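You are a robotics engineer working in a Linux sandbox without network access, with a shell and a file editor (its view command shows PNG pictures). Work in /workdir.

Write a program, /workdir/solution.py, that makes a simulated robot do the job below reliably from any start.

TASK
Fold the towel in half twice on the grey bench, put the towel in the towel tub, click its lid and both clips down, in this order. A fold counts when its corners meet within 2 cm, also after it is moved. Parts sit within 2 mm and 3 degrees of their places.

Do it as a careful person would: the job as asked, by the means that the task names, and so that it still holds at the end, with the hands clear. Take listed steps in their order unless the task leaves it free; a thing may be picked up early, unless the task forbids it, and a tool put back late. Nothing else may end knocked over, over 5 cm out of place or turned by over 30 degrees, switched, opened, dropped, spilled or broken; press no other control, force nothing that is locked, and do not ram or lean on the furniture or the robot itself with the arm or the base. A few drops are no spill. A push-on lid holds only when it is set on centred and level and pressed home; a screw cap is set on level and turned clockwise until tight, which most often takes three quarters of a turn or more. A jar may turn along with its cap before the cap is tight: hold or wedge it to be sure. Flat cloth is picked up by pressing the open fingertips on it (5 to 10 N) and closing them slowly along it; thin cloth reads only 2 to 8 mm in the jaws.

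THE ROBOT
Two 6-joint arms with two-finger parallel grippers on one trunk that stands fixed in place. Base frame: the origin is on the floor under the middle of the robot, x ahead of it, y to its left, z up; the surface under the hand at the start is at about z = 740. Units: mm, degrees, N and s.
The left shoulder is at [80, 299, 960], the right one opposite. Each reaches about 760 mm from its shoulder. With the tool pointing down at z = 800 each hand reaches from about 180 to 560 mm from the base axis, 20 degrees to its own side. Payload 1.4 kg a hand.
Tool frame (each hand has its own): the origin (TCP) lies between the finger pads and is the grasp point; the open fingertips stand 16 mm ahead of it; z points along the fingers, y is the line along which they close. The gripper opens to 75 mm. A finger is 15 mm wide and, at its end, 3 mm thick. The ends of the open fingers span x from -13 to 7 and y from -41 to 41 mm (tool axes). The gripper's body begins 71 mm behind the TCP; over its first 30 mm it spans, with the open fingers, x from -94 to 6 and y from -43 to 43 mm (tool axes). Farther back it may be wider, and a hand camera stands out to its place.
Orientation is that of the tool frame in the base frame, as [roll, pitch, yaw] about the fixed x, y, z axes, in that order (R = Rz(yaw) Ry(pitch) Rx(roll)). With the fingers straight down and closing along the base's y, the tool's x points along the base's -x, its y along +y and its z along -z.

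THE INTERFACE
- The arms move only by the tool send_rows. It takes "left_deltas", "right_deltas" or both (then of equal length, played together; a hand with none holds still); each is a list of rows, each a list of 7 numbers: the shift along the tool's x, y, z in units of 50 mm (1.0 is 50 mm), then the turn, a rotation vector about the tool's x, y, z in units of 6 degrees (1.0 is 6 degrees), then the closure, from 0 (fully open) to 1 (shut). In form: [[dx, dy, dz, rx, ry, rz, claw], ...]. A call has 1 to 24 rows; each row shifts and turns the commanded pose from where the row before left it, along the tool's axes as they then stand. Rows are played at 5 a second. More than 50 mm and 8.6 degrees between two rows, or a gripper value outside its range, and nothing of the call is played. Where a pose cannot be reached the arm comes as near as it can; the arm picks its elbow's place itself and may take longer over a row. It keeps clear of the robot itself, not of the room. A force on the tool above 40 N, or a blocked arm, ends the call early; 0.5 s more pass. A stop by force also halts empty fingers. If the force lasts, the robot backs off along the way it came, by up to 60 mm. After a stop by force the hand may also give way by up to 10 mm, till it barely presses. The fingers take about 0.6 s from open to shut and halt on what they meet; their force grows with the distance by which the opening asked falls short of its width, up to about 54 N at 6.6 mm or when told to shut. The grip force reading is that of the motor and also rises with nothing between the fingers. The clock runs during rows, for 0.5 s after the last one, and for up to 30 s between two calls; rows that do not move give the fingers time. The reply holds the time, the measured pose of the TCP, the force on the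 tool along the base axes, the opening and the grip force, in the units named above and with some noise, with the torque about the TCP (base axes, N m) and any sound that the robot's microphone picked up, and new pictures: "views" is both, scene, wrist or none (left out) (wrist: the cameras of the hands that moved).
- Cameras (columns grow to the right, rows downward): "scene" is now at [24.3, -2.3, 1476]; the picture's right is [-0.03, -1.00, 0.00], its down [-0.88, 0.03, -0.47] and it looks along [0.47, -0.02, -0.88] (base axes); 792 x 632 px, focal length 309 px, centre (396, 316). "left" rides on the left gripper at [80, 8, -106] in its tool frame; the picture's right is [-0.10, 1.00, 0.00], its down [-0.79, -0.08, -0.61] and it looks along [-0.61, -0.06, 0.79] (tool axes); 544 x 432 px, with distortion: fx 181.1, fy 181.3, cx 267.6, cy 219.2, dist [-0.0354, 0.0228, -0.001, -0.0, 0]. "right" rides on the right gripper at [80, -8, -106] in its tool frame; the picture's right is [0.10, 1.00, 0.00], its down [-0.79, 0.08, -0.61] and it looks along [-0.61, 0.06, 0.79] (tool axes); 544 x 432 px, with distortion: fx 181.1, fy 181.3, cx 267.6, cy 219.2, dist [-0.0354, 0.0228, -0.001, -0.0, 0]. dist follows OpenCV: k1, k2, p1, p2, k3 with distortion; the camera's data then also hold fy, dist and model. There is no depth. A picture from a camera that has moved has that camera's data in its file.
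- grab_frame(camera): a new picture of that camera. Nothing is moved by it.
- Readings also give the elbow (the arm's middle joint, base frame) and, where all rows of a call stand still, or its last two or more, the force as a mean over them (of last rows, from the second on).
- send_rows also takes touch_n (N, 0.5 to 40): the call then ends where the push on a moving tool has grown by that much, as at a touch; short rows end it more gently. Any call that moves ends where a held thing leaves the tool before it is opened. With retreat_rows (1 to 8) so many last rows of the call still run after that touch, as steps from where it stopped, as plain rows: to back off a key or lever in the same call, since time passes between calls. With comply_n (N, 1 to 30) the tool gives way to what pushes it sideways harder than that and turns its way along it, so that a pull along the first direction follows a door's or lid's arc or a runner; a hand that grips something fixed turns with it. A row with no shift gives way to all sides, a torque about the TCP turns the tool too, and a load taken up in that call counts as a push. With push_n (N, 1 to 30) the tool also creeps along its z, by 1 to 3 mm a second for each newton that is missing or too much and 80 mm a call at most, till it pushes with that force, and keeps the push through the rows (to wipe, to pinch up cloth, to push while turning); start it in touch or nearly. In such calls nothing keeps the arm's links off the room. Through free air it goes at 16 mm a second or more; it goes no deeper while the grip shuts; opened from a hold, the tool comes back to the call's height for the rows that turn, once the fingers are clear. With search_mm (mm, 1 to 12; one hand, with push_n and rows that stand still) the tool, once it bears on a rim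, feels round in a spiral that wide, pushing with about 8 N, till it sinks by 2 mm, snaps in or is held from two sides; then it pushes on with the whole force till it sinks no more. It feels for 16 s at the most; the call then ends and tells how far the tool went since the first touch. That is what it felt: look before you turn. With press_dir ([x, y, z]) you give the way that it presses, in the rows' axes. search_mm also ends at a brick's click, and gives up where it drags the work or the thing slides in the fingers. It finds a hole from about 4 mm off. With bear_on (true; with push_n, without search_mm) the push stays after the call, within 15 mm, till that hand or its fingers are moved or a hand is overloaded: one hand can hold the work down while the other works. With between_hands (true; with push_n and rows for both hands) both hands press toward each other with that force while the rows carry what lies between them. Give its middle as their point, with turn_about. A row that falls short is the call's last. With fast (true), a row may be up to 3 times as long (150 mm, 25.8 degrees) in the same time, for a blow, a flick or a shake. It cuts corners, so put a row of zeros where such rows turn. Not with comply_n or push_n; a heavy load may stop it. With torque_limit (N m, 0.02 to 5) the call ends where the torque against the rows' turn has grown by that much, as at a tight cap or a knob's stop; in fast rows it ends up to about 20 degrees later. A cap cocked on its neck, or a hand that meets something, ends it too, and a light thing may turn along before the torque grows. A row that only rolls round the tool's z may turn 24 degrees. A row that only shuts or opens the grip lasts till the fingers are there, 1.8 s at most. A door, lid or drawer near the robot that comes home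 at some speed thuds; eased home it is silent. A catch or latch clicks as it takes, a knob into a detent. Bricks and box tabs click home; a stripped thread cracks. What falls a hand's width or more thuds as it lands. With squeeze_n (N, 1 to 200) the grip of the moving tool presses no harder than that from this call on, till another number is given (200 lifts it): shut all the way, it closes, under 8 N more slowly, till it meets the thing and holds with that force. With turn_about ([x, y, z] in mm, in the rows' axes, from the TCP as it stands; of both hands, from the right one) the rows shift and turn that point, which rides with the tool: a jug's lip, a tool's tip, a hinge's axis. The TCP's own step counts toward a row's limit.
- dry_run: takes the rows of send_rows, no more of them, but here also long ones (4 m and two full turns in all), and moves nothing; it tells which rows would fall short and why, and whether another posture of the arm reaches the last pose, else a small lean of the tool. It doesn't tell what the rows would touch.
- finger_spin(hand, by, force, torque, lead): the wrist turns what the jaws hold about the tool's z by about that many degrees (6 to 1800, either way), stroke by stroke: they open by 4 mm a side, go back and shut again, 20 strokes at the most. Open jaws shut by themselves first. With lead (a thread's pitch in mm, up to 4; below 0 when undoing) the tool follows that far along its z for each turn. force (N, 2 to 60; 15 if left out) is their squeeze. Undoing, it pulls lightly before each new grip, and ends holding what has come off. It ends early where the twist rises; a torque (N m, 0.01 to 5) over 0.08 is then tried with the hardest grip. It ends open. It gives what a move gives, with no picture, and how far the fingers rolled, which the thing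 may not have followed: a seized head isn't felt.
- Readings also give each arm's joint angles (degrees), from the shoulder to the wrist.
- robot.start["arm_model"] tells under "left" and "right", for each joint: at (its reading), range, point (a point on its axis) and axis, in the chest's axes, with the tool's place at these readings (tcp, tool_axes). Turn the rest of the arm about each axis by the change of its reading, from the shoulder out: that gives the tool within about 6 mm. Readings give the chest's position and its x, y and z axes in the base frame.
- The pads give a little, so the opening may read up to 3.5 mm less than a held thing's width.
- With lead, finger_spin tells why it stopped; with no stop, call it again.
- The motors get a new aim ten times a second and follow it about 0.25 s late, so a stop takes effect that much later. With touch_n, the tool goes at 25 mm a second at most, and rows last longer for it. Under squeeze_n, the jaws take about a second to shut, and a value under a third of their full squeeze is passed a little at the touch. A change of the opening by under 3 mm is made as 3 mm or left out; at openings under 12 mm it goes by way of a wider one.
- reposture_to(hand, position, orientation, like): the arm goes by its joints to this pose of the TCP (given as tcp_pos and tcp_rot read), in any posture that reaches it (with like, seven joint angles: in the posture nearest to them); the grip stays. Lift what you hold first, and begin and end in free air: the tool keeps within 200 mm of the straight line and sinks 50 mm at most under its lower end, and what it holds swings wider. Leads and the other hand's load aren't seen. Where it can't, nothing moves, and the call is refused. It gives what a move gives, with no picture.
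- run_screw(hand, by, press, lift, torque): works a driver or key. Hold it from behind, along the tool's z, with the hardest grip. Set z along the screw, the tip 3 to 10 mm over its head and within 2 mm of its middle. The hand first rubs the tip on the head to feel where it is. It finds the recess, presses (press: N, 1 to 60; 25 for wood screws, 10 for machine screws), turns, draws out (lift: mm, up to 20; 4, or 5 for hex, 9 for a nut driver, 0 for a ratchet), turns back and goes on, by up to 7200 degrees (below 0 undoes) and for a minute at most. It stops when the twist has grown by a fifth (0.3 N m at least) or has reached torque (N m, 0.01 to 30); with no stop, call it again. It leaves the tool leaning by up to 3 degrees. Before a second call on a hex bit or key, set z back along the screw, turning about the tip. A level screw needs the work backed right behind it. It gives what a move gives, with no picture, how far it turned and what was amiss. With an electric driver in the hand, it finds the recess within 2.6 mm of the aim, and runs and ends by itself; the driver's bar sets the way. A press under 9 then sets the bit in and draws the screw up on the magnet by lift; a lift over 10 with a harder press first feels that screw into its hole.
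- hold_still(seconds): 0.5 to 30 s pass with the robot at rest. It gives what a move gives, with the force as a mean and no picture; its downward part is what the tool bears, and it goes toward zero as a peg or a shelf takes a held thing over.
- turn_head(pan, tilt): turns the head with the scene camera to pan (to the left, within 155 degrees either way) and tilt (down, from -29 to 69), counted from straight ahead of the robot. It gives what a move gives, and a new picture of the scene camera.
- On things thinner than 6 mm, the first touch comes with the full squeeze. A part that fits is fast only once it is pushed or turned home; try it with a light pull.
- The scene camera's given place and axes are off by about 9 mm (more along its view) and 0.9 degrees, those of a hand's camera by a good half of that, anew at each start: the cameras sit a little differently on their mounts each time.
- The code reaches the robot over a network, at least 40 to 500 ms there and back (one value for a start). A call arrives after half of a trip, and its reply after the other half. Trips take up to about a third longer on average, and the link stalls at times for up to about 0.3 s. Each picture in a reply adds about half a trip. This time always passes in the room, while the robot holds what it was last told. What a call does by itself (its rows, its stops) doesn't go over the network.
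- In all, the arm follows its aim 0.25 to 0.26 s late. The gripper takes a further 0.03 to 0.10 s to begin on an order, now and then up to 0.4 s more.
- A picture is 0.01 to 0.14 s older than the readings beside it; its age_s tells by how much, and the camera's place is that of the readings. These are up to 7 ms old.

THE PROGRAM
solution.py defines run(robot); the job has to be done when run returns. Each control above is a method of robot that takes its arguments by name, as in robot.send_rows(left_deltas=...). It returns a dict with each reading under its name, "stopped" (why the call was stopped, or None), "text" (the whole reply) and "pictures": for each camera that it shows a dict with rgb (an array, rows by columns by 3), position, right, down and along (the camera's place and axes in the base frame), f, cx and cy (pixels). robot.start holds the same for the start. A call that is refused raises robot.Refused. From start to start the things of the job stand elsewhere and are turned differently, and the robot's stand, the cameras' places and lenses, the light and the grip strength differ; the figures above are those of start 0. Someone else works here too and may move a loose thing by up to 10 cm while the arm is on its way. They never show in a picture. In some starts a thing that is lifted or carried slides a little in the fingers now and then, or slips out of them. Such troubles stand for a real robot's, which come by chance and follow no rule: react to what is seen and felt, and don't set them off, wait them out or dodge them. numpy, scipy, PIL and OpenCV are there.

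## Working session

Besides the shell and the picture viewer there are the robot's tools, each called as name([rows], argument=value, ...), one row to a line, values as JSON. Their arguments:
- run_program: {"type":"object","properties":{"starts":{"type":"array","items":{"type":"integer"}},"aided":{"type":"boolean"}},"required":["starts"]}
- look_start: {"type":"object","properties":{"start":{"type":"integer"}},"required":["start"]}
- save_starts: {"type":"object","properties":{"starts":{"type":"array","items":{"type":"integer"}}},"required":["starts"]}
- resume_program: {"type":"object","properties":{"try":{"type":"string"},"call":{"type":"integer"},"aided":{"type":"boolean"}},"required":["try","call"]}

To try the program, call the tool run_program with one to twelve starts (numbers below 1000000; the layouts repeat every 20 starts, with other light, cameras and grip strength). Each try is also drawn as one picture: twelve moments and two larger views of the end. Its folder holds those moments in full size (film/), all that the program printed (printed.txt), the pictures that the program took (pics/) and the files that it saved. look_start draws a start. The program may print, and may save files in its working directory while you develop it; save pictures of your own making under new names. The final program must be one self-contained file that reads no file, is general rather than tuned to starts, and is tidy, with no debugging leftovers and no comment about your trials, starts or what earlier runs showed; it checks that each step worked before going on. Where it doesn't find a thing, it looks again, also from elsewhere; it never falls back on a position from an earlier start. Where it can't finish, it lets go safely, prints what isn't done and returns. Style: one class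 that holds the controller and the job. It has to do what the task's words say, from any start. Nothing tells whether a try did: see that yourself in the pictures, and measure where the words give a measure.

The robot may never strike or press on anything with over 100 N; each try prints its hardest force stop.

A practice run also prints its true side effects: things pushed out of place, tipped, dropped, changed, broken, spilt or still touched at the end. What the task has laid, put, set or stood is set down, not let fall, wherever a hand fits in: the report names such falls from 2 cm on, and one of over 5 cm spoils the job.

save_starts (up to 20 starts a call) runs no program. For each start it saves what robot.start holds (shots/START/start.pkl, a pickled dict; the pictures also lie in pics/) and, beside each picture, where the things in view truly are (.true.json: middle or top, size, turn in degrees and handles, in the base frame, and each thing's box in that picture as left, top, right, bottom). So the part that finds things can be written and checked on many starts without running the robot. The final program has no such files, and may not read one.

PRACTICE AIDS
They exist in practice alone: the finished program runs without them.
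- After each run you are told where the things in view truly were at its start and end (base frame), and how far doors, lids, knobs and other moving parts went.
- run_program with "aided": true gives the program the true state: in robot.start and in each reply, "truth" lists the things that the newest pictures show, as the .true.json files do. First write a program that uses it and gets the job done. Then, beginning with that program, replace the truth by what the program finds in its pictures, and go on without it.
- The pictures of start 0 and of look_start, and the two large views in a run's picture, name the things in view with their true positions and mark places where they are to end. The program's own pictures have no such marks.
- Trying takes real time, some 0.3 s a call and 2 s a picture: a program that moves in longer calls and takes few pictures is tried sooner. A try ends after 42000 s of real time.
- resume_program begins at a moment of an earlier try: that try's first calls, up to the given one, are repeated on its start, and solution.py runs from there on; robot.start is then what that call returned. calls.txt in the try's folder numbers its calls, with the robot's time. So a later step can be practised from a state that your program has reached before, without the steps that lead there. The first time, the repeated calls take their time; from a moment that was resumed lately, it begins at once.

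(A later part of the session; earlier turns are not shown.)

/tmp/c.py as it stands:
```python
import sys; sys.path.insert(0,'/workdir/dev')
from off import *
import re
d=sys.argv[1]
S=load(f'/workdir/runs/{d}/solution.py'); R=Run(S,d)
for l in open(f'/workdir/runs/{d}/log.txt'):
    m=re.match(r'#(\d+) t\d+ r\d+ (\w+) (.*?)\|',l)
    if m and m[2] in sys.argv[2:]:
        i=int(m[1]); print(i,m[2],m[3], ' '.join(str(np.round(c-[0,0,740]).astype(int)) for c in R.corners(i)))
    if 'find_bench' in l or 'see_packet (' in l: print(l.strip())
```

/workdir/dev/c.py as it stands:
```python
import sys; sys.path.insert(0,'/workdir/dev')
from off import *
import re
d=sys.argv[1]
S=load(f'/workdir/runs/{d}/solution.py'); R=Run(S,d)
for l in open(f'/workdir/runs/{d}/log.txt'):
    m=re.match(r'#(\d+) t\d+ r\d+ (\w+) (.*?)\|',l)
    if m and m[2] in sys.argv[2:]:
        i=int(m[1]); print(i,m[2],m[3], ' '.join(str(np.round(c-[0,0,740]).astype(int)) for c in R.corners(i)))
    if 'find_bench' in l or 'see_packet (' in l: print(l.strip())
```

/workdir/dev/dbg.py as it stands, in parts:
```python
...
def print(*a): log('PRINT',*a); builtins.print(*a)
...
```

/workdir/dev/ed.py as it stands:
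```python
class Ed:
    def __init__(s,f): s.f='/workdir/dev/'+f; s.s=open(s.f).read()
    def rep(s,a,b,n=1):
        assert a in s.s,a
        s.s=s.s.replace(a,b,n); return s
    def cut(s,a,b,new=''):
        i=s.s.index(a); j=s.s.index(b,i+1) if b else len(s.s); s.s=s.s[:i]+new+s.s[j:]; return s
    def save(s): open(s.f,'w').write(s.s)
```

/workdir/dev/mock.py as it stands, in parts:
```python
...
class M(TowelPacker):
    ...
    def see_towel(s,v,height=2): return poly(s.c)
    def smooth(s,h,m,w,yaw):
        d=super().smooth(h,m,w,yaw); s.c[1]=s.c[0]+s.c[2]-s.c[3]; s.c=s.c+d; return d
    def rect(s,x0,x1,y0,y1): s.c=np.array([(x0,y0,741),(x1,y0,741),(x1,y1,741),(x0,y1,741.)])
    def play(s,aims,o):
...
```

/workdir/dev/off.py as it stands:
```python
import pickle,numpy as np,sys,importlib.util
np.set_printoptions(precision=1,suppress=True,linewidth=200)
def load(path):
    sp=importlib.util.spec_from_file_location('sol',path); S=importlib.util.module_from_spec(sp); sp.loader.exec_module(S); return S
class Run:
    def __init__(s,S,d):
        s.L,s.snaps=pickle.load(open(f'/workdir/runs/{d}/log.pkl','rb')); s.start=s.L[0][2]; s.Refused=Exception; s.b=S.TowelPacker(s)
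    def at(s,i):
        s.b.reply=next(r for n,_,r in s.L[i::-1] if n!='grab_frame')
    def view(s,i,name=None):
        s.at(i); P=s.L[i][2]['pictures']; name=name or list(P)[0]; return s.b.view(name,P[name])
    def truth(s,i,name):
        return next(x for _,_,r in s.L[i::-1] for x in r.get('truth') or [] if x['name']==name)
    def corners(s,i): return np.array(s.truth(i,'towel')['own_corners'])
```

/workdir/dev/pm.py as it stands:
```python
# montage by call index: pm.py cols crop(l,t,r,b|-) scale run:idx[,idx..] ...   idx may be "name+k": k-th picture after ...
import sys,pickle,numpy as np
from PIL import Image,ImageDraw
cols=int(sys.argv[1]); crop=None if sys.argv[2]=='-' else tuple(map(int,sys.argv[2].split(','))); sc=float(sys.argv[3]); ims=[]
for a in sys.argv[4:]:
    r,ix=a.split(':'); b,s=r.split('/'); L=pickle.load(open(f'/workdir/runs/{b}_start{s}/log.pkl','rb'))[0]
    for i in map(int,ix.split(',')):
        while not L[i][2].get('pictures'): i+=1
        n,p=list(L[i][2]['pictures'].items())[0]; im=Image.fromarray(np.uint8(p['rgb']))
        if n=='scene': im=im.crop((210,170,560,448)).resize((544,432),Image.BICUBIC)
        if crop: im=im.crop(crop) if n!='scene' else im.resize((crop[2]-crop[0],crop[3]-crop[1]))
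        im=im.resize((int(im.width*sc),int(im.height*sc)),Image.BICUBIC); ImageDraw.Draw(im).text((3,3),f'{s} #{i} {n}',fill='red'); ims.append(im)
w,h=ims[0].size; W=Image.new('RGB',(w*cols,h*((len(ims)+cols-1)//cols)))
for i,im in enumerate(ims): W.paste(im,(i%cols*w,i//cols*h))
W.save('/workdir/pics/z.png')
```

```bash
cd /workdir/dev && python3 - <<'E'
from ed import Ed
Ed('mock.py').cut('    def smooth(s,h','    def rect(','''    def smooth(s,h):
        a=s.sides[h].copy(); super().smooth(h); s.c[1]=s.c[0]+s.c[2]-s.c[3]; s.c=s.c+(s.sides[h]-a)[0]
''').save()
E
python3 mock.py 2>&1 | cut -c1-260; for s in 5 8 6 11 1 4; do echo == $s; python3 c.py 015_start$s slide_packet take_packet lay_packet fetch_tub park| tail -13 | cut -c1-200; done
```

```text
0 t204 home [-11.   0.] 0 ['lay_packet: T*[380. -65.] tilt 15/14', 'set_lid: lid [  0.  -0. -51.] 0']
1 t203 home [-10.   0.] -0 ['lay_packet: T*[380. -40.] tilt 15/14', 'set_lid: lid [  0.  -0. -51.] 0']
2 t201 home [-10.   0.] -0 ['smooth: arms 128', 'second_fold: jump left [480.7 -38.3 887.8] [ -1.4 -16.6  30.4 -13.7   2.4   5.8]', 'lay_packet: T*[ 380. -114.] tilt 15/14', 'set_lid: lid [ -0.   0. -51.] 0']
3 t206 home [-11.   0.] 0 ['second_fold: jump left [480.7 -38.4 887.8] [ -1.4 -16.8  30.7 -14.    2.4   5.8]', 'lay_packet: T*[ 399. -138.] tilt 15/14', 'set_lid: lid [ -0.   0. -51.] 0']
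4 t203 home [-13.   1.] -0 ['lay_packet: T*[ 380. -125.] tilt 15/14', 'set_lid: lid [ -0.   0. -51.] 0']
5 t215 home [-13.  -0.] 0 ['park: stand left [341.7 113.6 895.3]', 'lay_packet: T*[390. -30.] tilt 15/14', 'set_lid: lid [ -0.   0. -51.] -0']
6 t209 home [-12.   1.] -0 ['lay_packet: T*[ 380. -108.] tilt 15/14', 'set_lid: lid [ -0.   0. -51.] -0']
7 t210 home [-13.   1.] -0 ['lay_packet: T*[ 380. -126.] tilt 15/14', 'set_lid: lid [ -0.   0. -51.] -0']
8 t212 home [-10.  -0.] 0 ['lay_packet: T*[380. -73.] tilt 15/14', 'set_lid: lid [ -0.   0. -51.] -0']
9 t208 home [-12.  -0.] 0 ['lay_packet: T*[394. -30.] tilt 15/14', 'set_lid: lid [ -0.   0. -51.] 0']
10 t203 home [-10.  -0.] -0 ['lay_packet: T*[ 380. -133.] tilt 15/14', 'set_lid: lid [ -0.   0. -51.] 0']
11 t211 home [-12.   0.] -0 ['lay_packet: T*[ 397. -102.] tilt 15/14', 'set_lid: lid [ -0.   0. -51.] -0']
12 t205 home [-10.   0.] -0 ['lay_packet: T*[380. -65.] tilt 15/14', 'set_lid: lid [  0.  -0. -51.] 0']
13 t213 home [-12.  -0.] 0 ['lay_packet: T*[397. -30.] tilt 15/14', 'set_lid: lid [ -0.   0. -51.] -0']
14 t211 home [-13.   1.] -0 ['lay_packet: T*[390. -71.] tilt 15/14', 'set_lid: lid [ -0.   0. -51.] -0']
15 t213 home [-11.   0.] -0 ['lay_packet: T*[439. -97.] tilt 15/14', 'set_lid: lid [ -0.   0. -51.] -0']
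16 t203 home [-10.   0.] -0 ['lay_packet: T*[380. -65.] tilt 15/14', 'set_lid: lid [  0.  -0. -51.] 0']
17 t205 home [-13.   1.] -0 ['second_fold: jump left [480.7 -38.8 887.8] [ -1.4 -16.7  30.5 -13.8   2.4   5.8]', 'lay_packet: T*[ 380. -138.] tilt 15/14', 'set_lid: lid [ -0.   0. -51.] 0']
18 t209 home [-12.  -0.] 0 ['lay_packet: T*[400. -30.] tilt 15/14', 'set_lid: lid [ -0.   0. -51.] 0']
19 t204 home [-11.   0.] -0 ['smooth: arms 128', 'second_fold: jump left [480.7 -38.1 887.8] [ -1.4 -16.7  30.5 -13.8   2.4   5.8]', 'lay_packet: T*[ 380. -145.] tilt 15/14', 'set_lid: lid [ -0.   0. -51.] 0']
== 5
45 slide_packet  r(398 -201 27.9) e2 o74.4  [ 329 -253    3] [ 338 -252    1] [ 335 -256   13] [ 330 -264    6]
see_packet ((326 480) (-16.4 169))(154 186)
48 park  l(261 560 240) e1 o75.0  [ 329 -253    3] [ 338 -252    1] [ 335 -256   13] [ 330 -264    6]
54 take_packet  r(385 -289 4.2) e2 o74.4  [ 329 -253    3] [ 338 -252    1] [ 335 -256   13] [ 330 -264    6]
56 take_packet  r(386 -258 0.18) e2 o23.6  [ 329 -253    4] [ 338 -252    1] [ 335 -257    8] [ 330 -264    6]
58 take_packet  r(386 -254 6.6) e6 o3.1  [ 329 -254   10] [ 339 -254    6] [ 337 -254   25] [ 333 -264   16]
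60 take_packet  r(388 -162 253) e3 o3.1  [ 329 -152  257] [ 338 -154  256] [ 339 -137  261] [ 333 -142  266]
62 fetch_tub  l(373 68 36) e3 o2.5  [ 329 -152  258] [ 339 -155  257] [ 339 -137  261] [ 333 -142  266]
65 park  l(261 559 239) e2 o29.4  [ 329 -152  258] [ 339 -155  257] [ 339 -138  262] [ 333 -142  267]
68 lay_packet  r(447 -44 257) e3 o3.1  [441 -97 258] [445 -86 257] [410 -75 250] [419 -86 263]
71 lay_packet  r(334 -33 22.7) e15 o3.1  [321 -87  18] [330 -77  24] [304 -73  16] [303 -76  23]
73 lay_packet  r(313 -44 98) e3 o30.4  [314 -91   8] [317 -82  11] [296 -88   5] [292 -87   7]
74 park  r(259 -561 240) e1 o30.4  [314 -91   8] [317 -82  11] [296 -88   5] [292 -87   7]
== 8
51 slide_packet  r(401 -308 27.3) e4 o74.9  [ 330 -361    3] [ 336 -358    1] [ 342 -368    9] [ 338 -373    5]
see_packet ((330 485) (-25.3 161))(155 186)
54 park  l(259 559 239) e2 o74.9  [ 330 -361    3] [ 336 -358    1] [ 342 -368    9] [ 338 -373    5]
60 take_packet  r(389 -390 3.4) e2 o74.9  [ 330 -361    3] [ 336 -358    1] [ 342 -368    9] [ 338 -373    5]
62 take_packet  r(389 -358 -0.35) e2 o24.1  [ 330 -361    3] [ 336 -358    1] [ 342 -368    8] [ 338 -373    5]
64 take_packet  r(388 -354 7.9) e9 o4.3  [ 331 -366    5] [ 338 -363    3] [ 343 -366   22] [ 340 -373   16]
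66 take_packet  r(390 -264 243) e2 o4.3  [ 327 -265  253] [ 333 -266  251] [ 341 -248  263] [ 336 -257  266]
68 fetch_tub  l(359 28.9 40) e8 o2.5  [ 328 -267  253] [ 334 -268  251] [ 341 -250  263] [ 336 -259  266]
71 park  l(260 558 238) e2 o29.5  [ 328 -267  253] [ 334 -267  251] [ 341 -250  264] [ 336 -259  266]
74 lay_packet  r(437 -82 244) e2 o4.3  [ 431 -138  252] [ 433 -131  250] [ 420 -126  260] [ 422 -130  263]
77 lay_packet  r(335 -79 19.3) e10 o4.3  [ 324 -137   25] [ 327 -130   28] [ 307 -124   29] [ 313 -125   39]
79 lay_packet  r(313 -84 98) e2 o30.2  [ 313 -139   15] [ 319 -135   17] [ 289 -122    5] [ 293 -129    9]
80 park  r(260 -560 241) e1 o30.2  [ 313 -139   15] [ 319 -135   17] [ 289 -122    5] [ 293 -129    9]
== 6
54 slide_packet  r(401 -309 28.1) e4 o74.4  [ 324 -370    2] [ 328 -368   -3] [ 332 -370    8] [ 327 -374    3]
see_packet ((331 483) (-24.3 159))(153 183)
57 park  l(261 560 242) e3 o74.7  [ 324 -370    2] [ 328 -368   -3] [ 332 -370    8] [ 327 -374    3]
63 take_packet  r(390 -391 5.8) e4 o74.4  [ 324 -370    2] [ 328 -368   -3] [ 332 -370    8] [ 327 -374    3]
65 take_packet  r(390 -358 1.3) e0 o23.4  [ 324 -370    1] [ 328 -368   -3] [ 332 -370    8] [ 327 -375    3]
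67 take_packet  r(390 -355 6.9) e7 o6.6  [ 325 -373    7] [ 330 -372    3] [ 333 -370   16] [ 329 -376   13]
69 take_packet  r(392 -265 243) e2 o4.8  [ 327 -275  257] [ 333 -278  256] [ 335 -255  263] [ 330 -260  264]
71 fetch_tub  l(357 -5.1 39) e8 o2.7  [ 327 -271  258] [ 332 -275  257] [ 335 -255  263] [ 330 -259  265]
74 park  l(263 560 239) e3 o29.7  [ 327 -271  258] [ 332 -275  257] [ 335 -256  263] [ 330 -259  265]
77 lay_packet  r(443 -114 245) e1 o4.8  [ 442 -174  258] [ 447 -167  259] [ 420 -163  261] [ 427 -169  264]
80 lay_packet  r(336 -113 17.3) e5 o5.1  [ 313 -169   23] [ 317 -161   28] [ 308 -162   28] [ 308 -165   29]
82 lay_packet  r(319 -115 99) e1 o30.3  [ 308 -171    8] [ 309 -166   13] [ 295 -166    5] [ 294 -167    7]
83 park  r(262 -558 240) e3 o30.3  [ 308 -171    8] [ 309 -166   13] [ 295 -166    5] [ 294 -167    7]
== 11
39 slide_packet  r(401 -297 28.7) e1 o75.0  [ 320 -367    2] [ 326 -363    0] [ 328 -362   10] [ 323 -370    5]
see_packet ((329 483) (-19.5 164))(154 184)
42 park  l(259 561 242) e3 o74.8  [ 320 -367    2] [ 326 -363    0] [ 328 -362   10] [ 323 -370    5]
48 take_packet  r(390 -386 3.8) e2 o75.0  [ 320 -367    2] [ 326 -363    0] [ 328 -362   10] [ 323 -370    5]
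50 take_packet  r(388 -354 -0.92) e2 o24.0  [ 320 -369    0] [ 326 -364   -2] [ 328 -364    7] [ 323 -371    4]
52 take_packet  r(390 -349 8.4) e9 o4.8  [ 324 -374    5] [ 331 -369    4] [ 331 -365   19] [ 327 -374   10]
54 take_packet  r(388 -260 246) e3 o4.4  [ 324 -276  263] [ 329 -274  258] [ 330 -255  262] [ 325 -263  266]
56 fetch_tub  l(372 5.5 36) e5 o2.6  [ 323 -276  263] [ 329 -274  258] [ 330 -253  263] [ 325 -262  267]
59 park  l(259 556 240) e5 o29.6  [ 324 -276  263] [ 329 -274  258] [ 330 -254  263] [ 325 -262  267]
62 lay_packet  r(457 -100 249) e1 o4.4  [ 447 -161  262] [ 449 -154  258] [ 431 -151  259] [ 435 -158  262]
65 lay_packet  r(350 -97 20.0) e12 o4.4  [ 324 -156   27] [ 330 -148   27] [ 323 -149   25] [ 321 -154   27]
67 lay_packet  r(327 -104 98) e3 o29.6  [ 315 -160    7] [ 321 -154   10] [ 310 -153    5] [ 309 -157    7]
68 park  r(262 -562 242) e3 o29.6  [ 315 -160    7] [ 321 -154   10] [ 310 -153    5] [ 309 -157    7]
== 1
70 slide_packet  r(398 -251 24.7) e6 o75.0  [ 323 -304    6] [ 326 -304    1] [ 339 -315    9] [ 334 -320    5]
see_packet ((327 484) (-19.9 166))(157 186)
73 park  l(263 560 240) e3 o75.0  [ 323 -304    6] [ 326 -304    1] [ 339 -315    9] [ 334 -320    5]
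79 take_packet  r(386 -338 1.9) e1 o75.0  [ 323 -304    6] [ 326 -304    1] [ 339 -315    9] [ 334 -320    5]
81 take_packet  r(386 -306 -2.6) e4 o23.9  [ 323 -305    6] [ 326 -305    1] [ 339 -316    8] [ 334 -320    4]
83 take_packet  r(387 -303 3.6) e4 o7.1  [ 323 -308    7] [ 327 -309    1] [ 340 -317   12] [ 336 -323   10]
85 take_packet  r(384 -211 245) e7 o4.7  [ 322 -211  247] [ 325 -216  249] [ 338 -200  259] [ 333 -209  264]
87 fetch_tub  l(355 73 37) e8 o2.8  [ 322 -211  247] [ 326 -216  249] [ 338 -200  259] [ 333 -210  264]
90 park  l(262 560 240) e2 o29.4  [ 322 -211  247] [ 326 -216  249] [ 338 -200  259] [ 333 -210  264]
93 lay_packet  r(371 18.0 248) e4 o4.7  [313  12 248] [317   5 249] [329  22 262] [325  10 265]
96 lay_packet  r(378 -95 16.1) e6 o5.3  [ 319 -114   18] [ 323 -115   14] [336 -92  36] [ 333 -119   26]
98 lay_packet  r(374 -112 95) e5 o30.4  [ 316 -122    9] [ 320 -123    5] [ 331 -124   11] [ 328 -129    9]
99 park  r(259 -558 238) e3 o30.4  [ 316 -122    9] [ 320 -123    5] [ 331 -124   11] [ 328 -129    9]
== 4
see_packet ((330 484) (-21.4 164))(153 185)
42 park  l(259 559 241) e2 o75.0  [ 323 -365    5] [ 328 -363    0] [ 334 -365    9] [ 330 -370    6]
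47 park  l(257 557 237) e5 o75.0  [ 323 -365    5] [ 328 -363    0] [ 334 -365    9] [ 330 -370    6]
53 take_packet  r(387 -393 3.7) e3 o74.8  [ 323 -365    5] [ 328 -363    0] [ 334 -365    9] [ 330 -370    6]
55 take_packet  r(387 -361 -0.08) e3 o23.8  [ 323 -365    5] [ 328 -363    0] [ 334 -365    8] [ 330 -370    6]
57 take_packet  r(389 -358 7.5) e7 o5.2  [ 327 -370    6] [ 333 -369    3] [ 337 -363   22] [ 334 -373   13]
59 take_packet  r(390 -267 247) e3 o5.0  [ 323 -255  260] [ 328 -264  259] [ 338 -245  263] [ 332 -248  267]
61 fetch_tub  l(354 -19.0 35) e3 o2.5  [ 324 -253  260] [ 328 -262  259] [ 337 -247  263] [ 332 -251  267]
64 park  l(260 558 241) e3 o29.5  [ 324 -253  260] [ 328 -262  259] [ 337 -247  263] [ 332 -251  267]
67 lay_packet  r(375 -72 251) e2 o5.0  [306 -61 262] [312 -70 261] [320 -52 265] [315 -57 269]
70 lay_packet  r(379 -185 18.1) e6 o5.0  [ 315 -202   27] [ 321 -203   23] [ 325 -175   38] [ 323 -199   31]
72 lay_packet  r(374 -202 99) e4 o30.0  [ 311 -209   11] [ 316 -209    5] [ 322 -205   12] [ 318 -209   11]
73 park  r(259 -559 242) e3 o30.0  [ 311 -209   11] [ 316 -209    5] [ 322 -205   12] [ 318 -209   11]
```

```bash
cd /workdir/dev && for s in 5 8 6 11 1 4 10 14; do echo == $s; python3 c.py 015_start$s fold_strip pinch see_packet | grep -v "^see_p" | awk '/find_bench/{print;next} /fold_strip/{f=1} f{print} /see_packet/{exit}' | cut -c1-150 | sed 's/  */ /g;s/\[ /[/g'; done
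```

```text
== 5
find_bench_end ((421 -254 740) -0.75)
22 fold_strip r(410 90 50) e4 o54.6 [333 -249 3] [342 -248 1] [342 110 1] [335 107 1]
24 pinch r(409 89 6.8) e6 o54.6 [333 -249 3] [342 -248 1] [342 110 1] [335 107 2]
25 pinch r(407 85 7.5) e8 o4.3 [331 -238 3] [340 -237 1] [353 116 1] [343 116 3]
28 fold_strip r(406 -112 107) e3 o4.3 [331 -238 3] [340 -237 1] [351 -82 115] [345 -80 122]
31 fold_strip r(408 -204 16.0) e6 o4.0 [331 -237 3] [340 -236 1] [350 -179 27] [342 -183 35]
33 fold_strip r(403 -265 68) e2 o36.0 [331 -238 4] [340 -236 1] [338 -238 19] [332 -249 6]
34 see_packet r(425 -147 112) e2 o74.4 [331 -238 4] [340 -236 1] [338 -238 19] [332 -249 6]
== 8
find_bench_end ((441 -355 740) 0.00)
22 fold_strip r(408 -7.8 53) e2 o55.1 [334 -351 3] [340 -347 1] [334 11 1] [329 7 2]
24 pinch r(408 -10.0 6.5) e6 o54.7 [334 -351 3] [340 -347 1] [334 11 1] [329 7 2]
25 pinch r(407 -13.7 6.4) e5 o6.8 [331 -339 3] [337 -336 1] [345 18 1] [338 15 6]
28 fold_strip r(407 -212 113) e2 o6.1 [331 -339 3] [337 -336 1] [346 -181 110] [341 -181 114]
31 fold_strip r(408 -312 12.7) e2 o6.1 [332 -337 3] [338 -334 1] [347 -287 10] [341 -290 18]
33 fold_strip r(408 -367 68) e3 o36.0 [331 -366 1] [337 -363 -1] [343 -374 6] [339 -378 1]
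34 see_packet r(429 -251 112) e2 o74.9 [331 -366 1] [337 -363 -1] [343 -374 6] [339 -378 1]
== 6
find_bench_end ((423 -355 740) 0.00)
find_bench_end ((440 -354 740) 0.00)
37 fold_strip r(412 -4.1 53) e4 o54.9 [328 -347 5] [333 -346 1] [338 12 1] [331 10 2]
39 pinch r(412 -10.1 5.8) e6 o54.9 [328 -347 5] [333 -346 1] [338 12 1] [331 10 2]
40 pinch r(410 -14.6 5.7) e6 o6.9 [326 -337 5] [331 -336 1] [347 17 1] [340 17 6]
43 fold_strip r(409 -212 110) e2 o6.6 [326 -337 5] [331 -336 1] [345 -180 108] [338 -180 113]
46 fold_strip r(408 -307 12.6) e2 o6.3 [326 -335 5] [330 -334 1] [340 -279 14] [334 -282 23]
48 fold_strip r(406 -366 68) e3 o36.3 [325 -337 4] [329 -336 1] [333 -336 9] [329 -342 5]
49 see_packet r(429 -249 112) e2 o74.4 [325 -337 4] [329 -336 1] [333 -336 9] [329 -342 5]
== 11
find_bench_end ((443 -349 740) 0.75)
22 fold_strip r(400 -8.0 58) e7 o55.2 [323 -353 3] [330 -348 1] [331 8 1] [323 4 1]
24 pinch r(402 -8.0 7.4) e7 o55.0 [323 -353 3] [330 -348 1] [331 8 1] [323 4 1]
25 pinch r(401 -12.7 7.4) e7 o6.4 [320 -343 3] [327 -339 1] [341 12 2] [331 12 7]
28 fold_strip r(405 -210 113) e2 o4.0 [320 -343 3] [327 -339 1] [343 -185 110] [335 -183 114]
31 fold_strip r(403 -306 14.9) e4 o4.0 [321 -343 3] [327 -339 1] [336 -284 17] [329 -285 24]
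33 fold_strip r(403 -363 67) e3 o36.0 [319 -347 2] [326 -343 1] [328 -342 13] [322 -350 5]
34 see_packet r(424 -247 112) e3 o75.0 [319 -347 2] [326 -343 1] [328 -342 13] [322 -350 5]
== 1
find_bench_end ((424 -300 740) 0.50)
find_bench_end ((445 -302 740) 0.25)
find_bench_end ((485 -302 740) 0.50)
52 fold_strip r(402 46 53) e2 o55.2 [328 -296 6] [331 -296 1] [336 60 1] [330 61 2]
54 pinch r(403 43 4.6) e4 o55.2 [328 -296 6] [331 -296 1] [336 60 1] [330 61 2]
56 pinch r(402 39 4.6) e5 o4.3 [326 -286 6] [329 -287 1] [345 67 1] [339 67 1]
59 fold_strip r(402 -164 107) e7 o4.3 [326 -286 6] [329 -287 1] [343 -134 106] [338 -133 109]
62 fold_strip r(408 -258 8.9) e3 o4.3 [326 -282 6] [329 -282 1] [345 -237 15] [340 -238 23]
64 fold_strip r(406 -314 64) e6 o36.3 [323 -287 6] [326 -288 1] [339 -298 9] [334 -303 5]
65 see_packet r(426 -195 108) e2 o75.0 [323 -287 6] [326 -288 1] [339 -298 9] [334 -303 5]
== 4
find_bench_end ((426 -357 740) -0.75)
22 fold_strip r(408 -7.8 54) e3 o56.0 [326 -349 6] [331 -347 1] [326 10 1] [321 8 1]
24 pinch r(405 -12.8 5.4) e5 o56.0 [326 -349 6] [331 -347 1] [326 10 1] [321 8 1]
25 pinch r(402 -17.4 5.7) e6 o7.0 [323 -339 6] [329 -338 1] [336 15 1] [329 15 6]
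28 fold_strip r(400 -213 111) e1 o6.5 [323 -339 6] [329 -338 1] [337 -177 111] [331 -177 115]
31 fold_strip r(407 -311 12.7) e2 o6.5 [324 -338 6] [329 -337 1] [340 -283 15] [334 -286 23]
33 fold_strip r(404 -371 69) e3 o36.5 [323 -371 2] [328 -369 -3] [334 -371 6] [330 -377 3]
34 see_packet r(427 -253 113) e3 o74.8 [323 -371 2] [328 -369 -3] [334 -371 6] [330 -377 3]
== 10
find_bench_end ((428 -354 740) -0.50)
find_bench_end ((440 -353 740) -0.50)
find_bench_end ((453 -353 740) -0.50)
42 fold_strip r(409 -6.0 52) e1 o55.8 [337 -345 5] [345 -346 1] [337 11 1] [331 11 2]
44 pinch r(410 -4.5 4.3) e4 o55.8 [337 -345 5] [345 -346 1] [337 11 1] [331 11 2]
45 pinch r(409 -10.6 4.3) e8 o8.4 [335 -330 5] [343 -332 1] [349 19 2] [344 22 3]
48 fold_strip r(407 -214 112) e3 o3.8 [335 -326 5] [343 -328 1] [353 -179 116] [354 -172 120]
51 fold_strip r(410 -297 14.9) e4 o3.8 [335 -326 4] [343 -328 1] [349 -284 10] [344 -287 20]
53 fold_strip r(407 -352 68) e2 o35.8 [334 -326 4] [343 -328 1] [349 -340 23] [346 -359 2]
54 see_packet r(431 -233 111) e3 o74.6 [334 -326 4] [343 -328 1] [349 -340 23] [346 -359 2]
== 14
find_bench_end ((439 -352 740) -1.0)
22 fold_strip r(411 1.4 53) e2 o55.4 [335 -350 5] [338 -337 1] [360 21 1] [328 6 1]
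24 pinch r(408 1.1 4.5) e4 o55.2 [335 -350 5] [338 -337 1] [361 21 1] [329 6 1]
25 pinch r(407 -1.6 5.0) e5 o2.9 [330 -328 4] [334 -318 1] [373 22 2] [346 22 7]
28 fold_strip r(409 18.0 26.1) e2 o35.8 [330 -333 4] [334 -323 1] [364 28 1] [336 19 1]
30 fold_strip r(410 0.16 47) e4 o59.8 [330 -333 4] [334 -323 1] [364 28 1] [336 19 1]
32 pinch r(413 3.1 4.8) e5 o59.7 [330 -333 4] [334 -323 1] [360 30 1] [332 19 1]
33 pinch r(412 -0.10 4.9) e6 o2.9 [331 -322 4] [335 -313 1] [373 30 8] [340 28 17]
36 fold_strip r(413 18.9 25.9) e2 o35.9 [331 -330 4] [335 -321 1] [366 33 1] [330 23 1]
38 fold_strip r(411 -2.7 46) e5 o64.9 [331 -330 4] [335 -321 1] [366 33 1] [330 23 1]
40 pinch r(408 3.9 4.6) e5 o64.7 [331 -330 4] [335 -321 1] [366 33 1] [330 23 1]
41 pinch r(407 -3.3 4.9) e9 o3.0 [332 -314 4] [336 -304 1] [364 13 8] [338 22 19]
44 fold_strip r(408 15.3 25.7) e2 o36.4 [332 -317 4] [336 -307 1] [359 41 3] [327 34 1]
46 fold_strip r(410 -5.7 48) e3 o70.5 [332 -317 4] [336 -307 1] [359 41 3] [327 34 1]
48 pinch r(407 8.3 4.7) e5 o70.3 [332 -317 4] [336 -307 1] [359 41 3] [326 34 1]
49 pinch r(405 2.8 5.1) e7 o8.3 [333 -304 4] [337 -295 1] [373 34 23] [338 41 23]
52 fold_strip r(401 -169 96) e3 o6.8 [333 -304 4] [337 -295 1] [352 -162 120] [329 -209 116]
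55 fold_strip r(409 -253 11.7) e1 o6.8 [333 -304 4] [337 -295 1] [360 -255 33] [348 -305 14]
57 fold_strip r(407 -328 68) e3 o35.8 [332 -305 5] [337 -296 1] [369 -296 21] [342 -308 4]
58 see_packet r(432 -213 112) e3 o75.0 [332 -305 5] [337 -296 1] [369 -296 21] [342 -308 4]
```

```bash
cd /workdir/dev && python3 - <<'E'
import json,numpy as np
for n in range(20):
    T={x['name']:x for x in json.load(open(f'/workdir/shots/{n}/pics/000_scene.true.json'))['things']}
    b=T['grey bench']['top']; ye=b[1]-650
    cl=min((T[k] for k in T if 'clip' in k),key=lambda c:c['centre'][1]); l=T['blue tub lid']; c=np.array(T['towel']['own_corners'])
    print(n,'bench x',b[0],'end',ye,'lid',l['centre'][0],l['centre'][1]-ye,'yaw',l['yaw'],'clip',cl['centre'][0],cl['centre'][1]-ye,'towel inset',(c[:,1]-ye).round(),'x',c[:,0].round(),'tub',T['towel tub']['centre'][0],T['towel tub']['centre'][1]-ye)
E
grep -o "lid([^)]*)" ../runs/015_start10/log.txt | uniq; grep "lid(" ../runs/01[3567]_start*/log.txt | grep -v "#1 " | grep -v -E "set_lid|take_handle" | sed 's/.*runs.//;s/log.txt//' | awk '{print $1,$2,$4,$(NF-7),$(NF-6),$(NF-4)}' | head -40; python3 pm.py 3 - 1.0 015/10:43,44,46,49,52,54
```

```text
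0 bench x 469.0 end -300.0 lid 340.0 530.0 yaw 95.0 clip 352.0 398.0 towel inset [ 18.  19. 370. 371.] x [247. 527. 538. 243.] tub 608.0 584.0
1 bench x 469.0 end -300.0 lid 337.0 554.0 yaw -92.0 clip 333.0 421.0 towel inset [ 18.  19. 370. 371.] x [247. 527. 538. 243.] tub 600.0 541.0
2 bench x 419.0 end -400.0 lid 284.0 581.0 yaw -87.0 clip 290.0 449.0 towel inset [ 18.  19. 370. 371.] x [197. 477. 488. 193.] tub 569.0 520.0
3 bench x 519.0 end -400.0 lid 389.0 555.0 yaw -90.0 clip 389.0 422.0 towel inset [ 12.  11. 362. 365.] x [319. 600. 613. 318.] tub 652.0 554.0
4 bench x 469.0 end -350.0 lid 336.0 520.0 yaw -86.0 clip 345.0 388.0 towel inset [ 18.  19. 370. 371.] x [247. 527. 538. 243.] tub 599.0 511.0
5 bench x 519.0 end -250.0 lid 380.0 579.0 yaw -95.0 clip 369.0 447.0 towel inset [ 42.  23. 373. 395.] x [253. 532. 568. 273.] tub 672.0 628.0
6 bench x 469.0 end -350.0 lid 332.0 523.0 yaw -92.0 clip 327.0 390.0 towel inset [ 18.  19. 370. 371.] x [247. 527. 538. 243.] tub 614.0 510.0
7 bench x 469.0 end -350.0 lid 339.0 506.0 yaw -94.0 clip 331.0 374.0 towel inset [ 18.  19. 370. 371.] x [247. 527. 538. 243.] tub 595.0 488.0
8 bench x 469.0 end -350.0 lid 335.0 560.0 yaw -97.0 clip 319.0 429.0 towel inset [ 64.  61. 412. 417.] x [268. 549. 564. 269.] tub 602.0 616.0
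9 bench x 519.0 end -250.0 lid 384.0 603.0 yaw -88.0 clip 388.0 471.0 towel inset [ 40.  29. 379. 393.] x [327. 607. 634. 339.] tub 657.0 581.0
10 bench x 469.0 end -350.0 lid 340.0 512.0 yaw -87.0 clip 347.0 380.0 towel inset [  7.   7. 358. 360.] x [258. 539. 550. 255.] tub 584.0 543.0
11 bench x 519.0 end -350.0 lid 387.0 528.0 yaw -91.0 clip 384.0 396.0 towel inset [ 10.  20. 372. 363.] x [324. 605. 604. 309.] tub 653.0 540.0
12 bench x 469.0 end -300.0 lid 350.0 529.0 yaw -92.0 clip 345.0 397.0 towel inset [ 30.   8. 357. 382.] x [204. 483. 522. 228.] tub 602.0 613.0
13 bench x 519.0 end -250.0 lid 387.0 546.0 yaw -92.0 clip 382.0 413.0 towel inset [ 51.  35. 385. 403.] x [252. 532. 564. 270.] tub 643.0 578.0
14 bench x 519.0 end -350.0 lid 380.0 559.0 yaw -91.0 clip 378.0 426.0 towel inset [ 29.  20. 371. 382.] x [266. 546. 569. 274.] tub 643.0 553.0
15 bench x 569.0 end -350.0 lid 429.0 535.0 yaw -84.0 clip 442.0 403.0 towel inset [ 18.  18. 370. 371.] x [375. 656. 667. 372.] tub 696.0 601.0
16 bench x 469.0 end -300.0 lid 336.0 531.0 yaw 84.0 clip 322.0 399.0 towel inset [  6.   8. 359. 359.] x [253. 534. 543. 248.] tub 600.0 567.0
17 bench x 469.0 end -400.0 lid 346.0 556.0 yaw -89.0 clip 349.0 423.0 towel inset [ 72.  43. 391. 423.] x [268. 547. 594. 301.] tub 607.0 586.0
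18 bench x 519.0 end -200.0 lid 390.0 549.0 yaw -89.0 clip 392.0 416.0 towel inset [ 30.  10. 360. 382.] x [305. 585. 621. 327.] tub 646.0 609.0
19 bench x 469.0 end -400.0 lid 355.0 549.0 yaw -92.0 clip 351.0 417.0 towel inset [ 28.  38. 389. 381.] x [233. 513. 513. 218.] tub 620.0 554.0
lid(340 162 750 -87 0)
013_start15/:END d 19 lid(430 184 -84
013_start17/:END d 8 lid(346 156 -89
013_start18/:END d 16 lid(390 349 -89
015_start1/:END d 6 lid(336 254 -92
015_start10/:END d 2 lid(340 162 -87
015_start11/:END d 4 lid(387 178 -91
015_start14/:END d 34 lid(380 209 -91
015_start3/:END d 279 lid(389 155 -90
015_start4/:END d 5 lid(336 170 -86
015_start5/:END d 4 lid(380 328 -95
015_start6/:END d 2 lid(332 173 -92
015_start8/:END d 9 lid(334 210 -97
015_start9/:END d 285 lid(384 354 -88
016_start0/:END d 279 lid(340 230 95
016_start1/:END d 288 lid(336 254 -92
016_start10/:END d 275 lid(340 162 -87
016_start13/:END d 271 lid(387 296 -92
016_start14/:#97 t191 trials lid(380 209 -91
016_start14/:#102 t204 trials lid(380 209 -91
016_start14/:END d 269 lid(380 209 -91
016_start15/:END d 292 lid(430 184 -84
016_start16/:END d 291 lid(336 231 84
016_start19/:END d 294 lid(356 150 -92
016_start3/:END d 280 lid(389 155 -90
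016_start6/:END d 279 lid(332 173 -92
016_start7/:END d 267 lid(339 156 -94
016_start9/:END d 273 lid(384 354 -88
017_start14/:END d 280 lid(380 209 -91
017_start16/:END d 288 lid(336 231 84
017_start9/:END d 278 lid(384 354 -88
```

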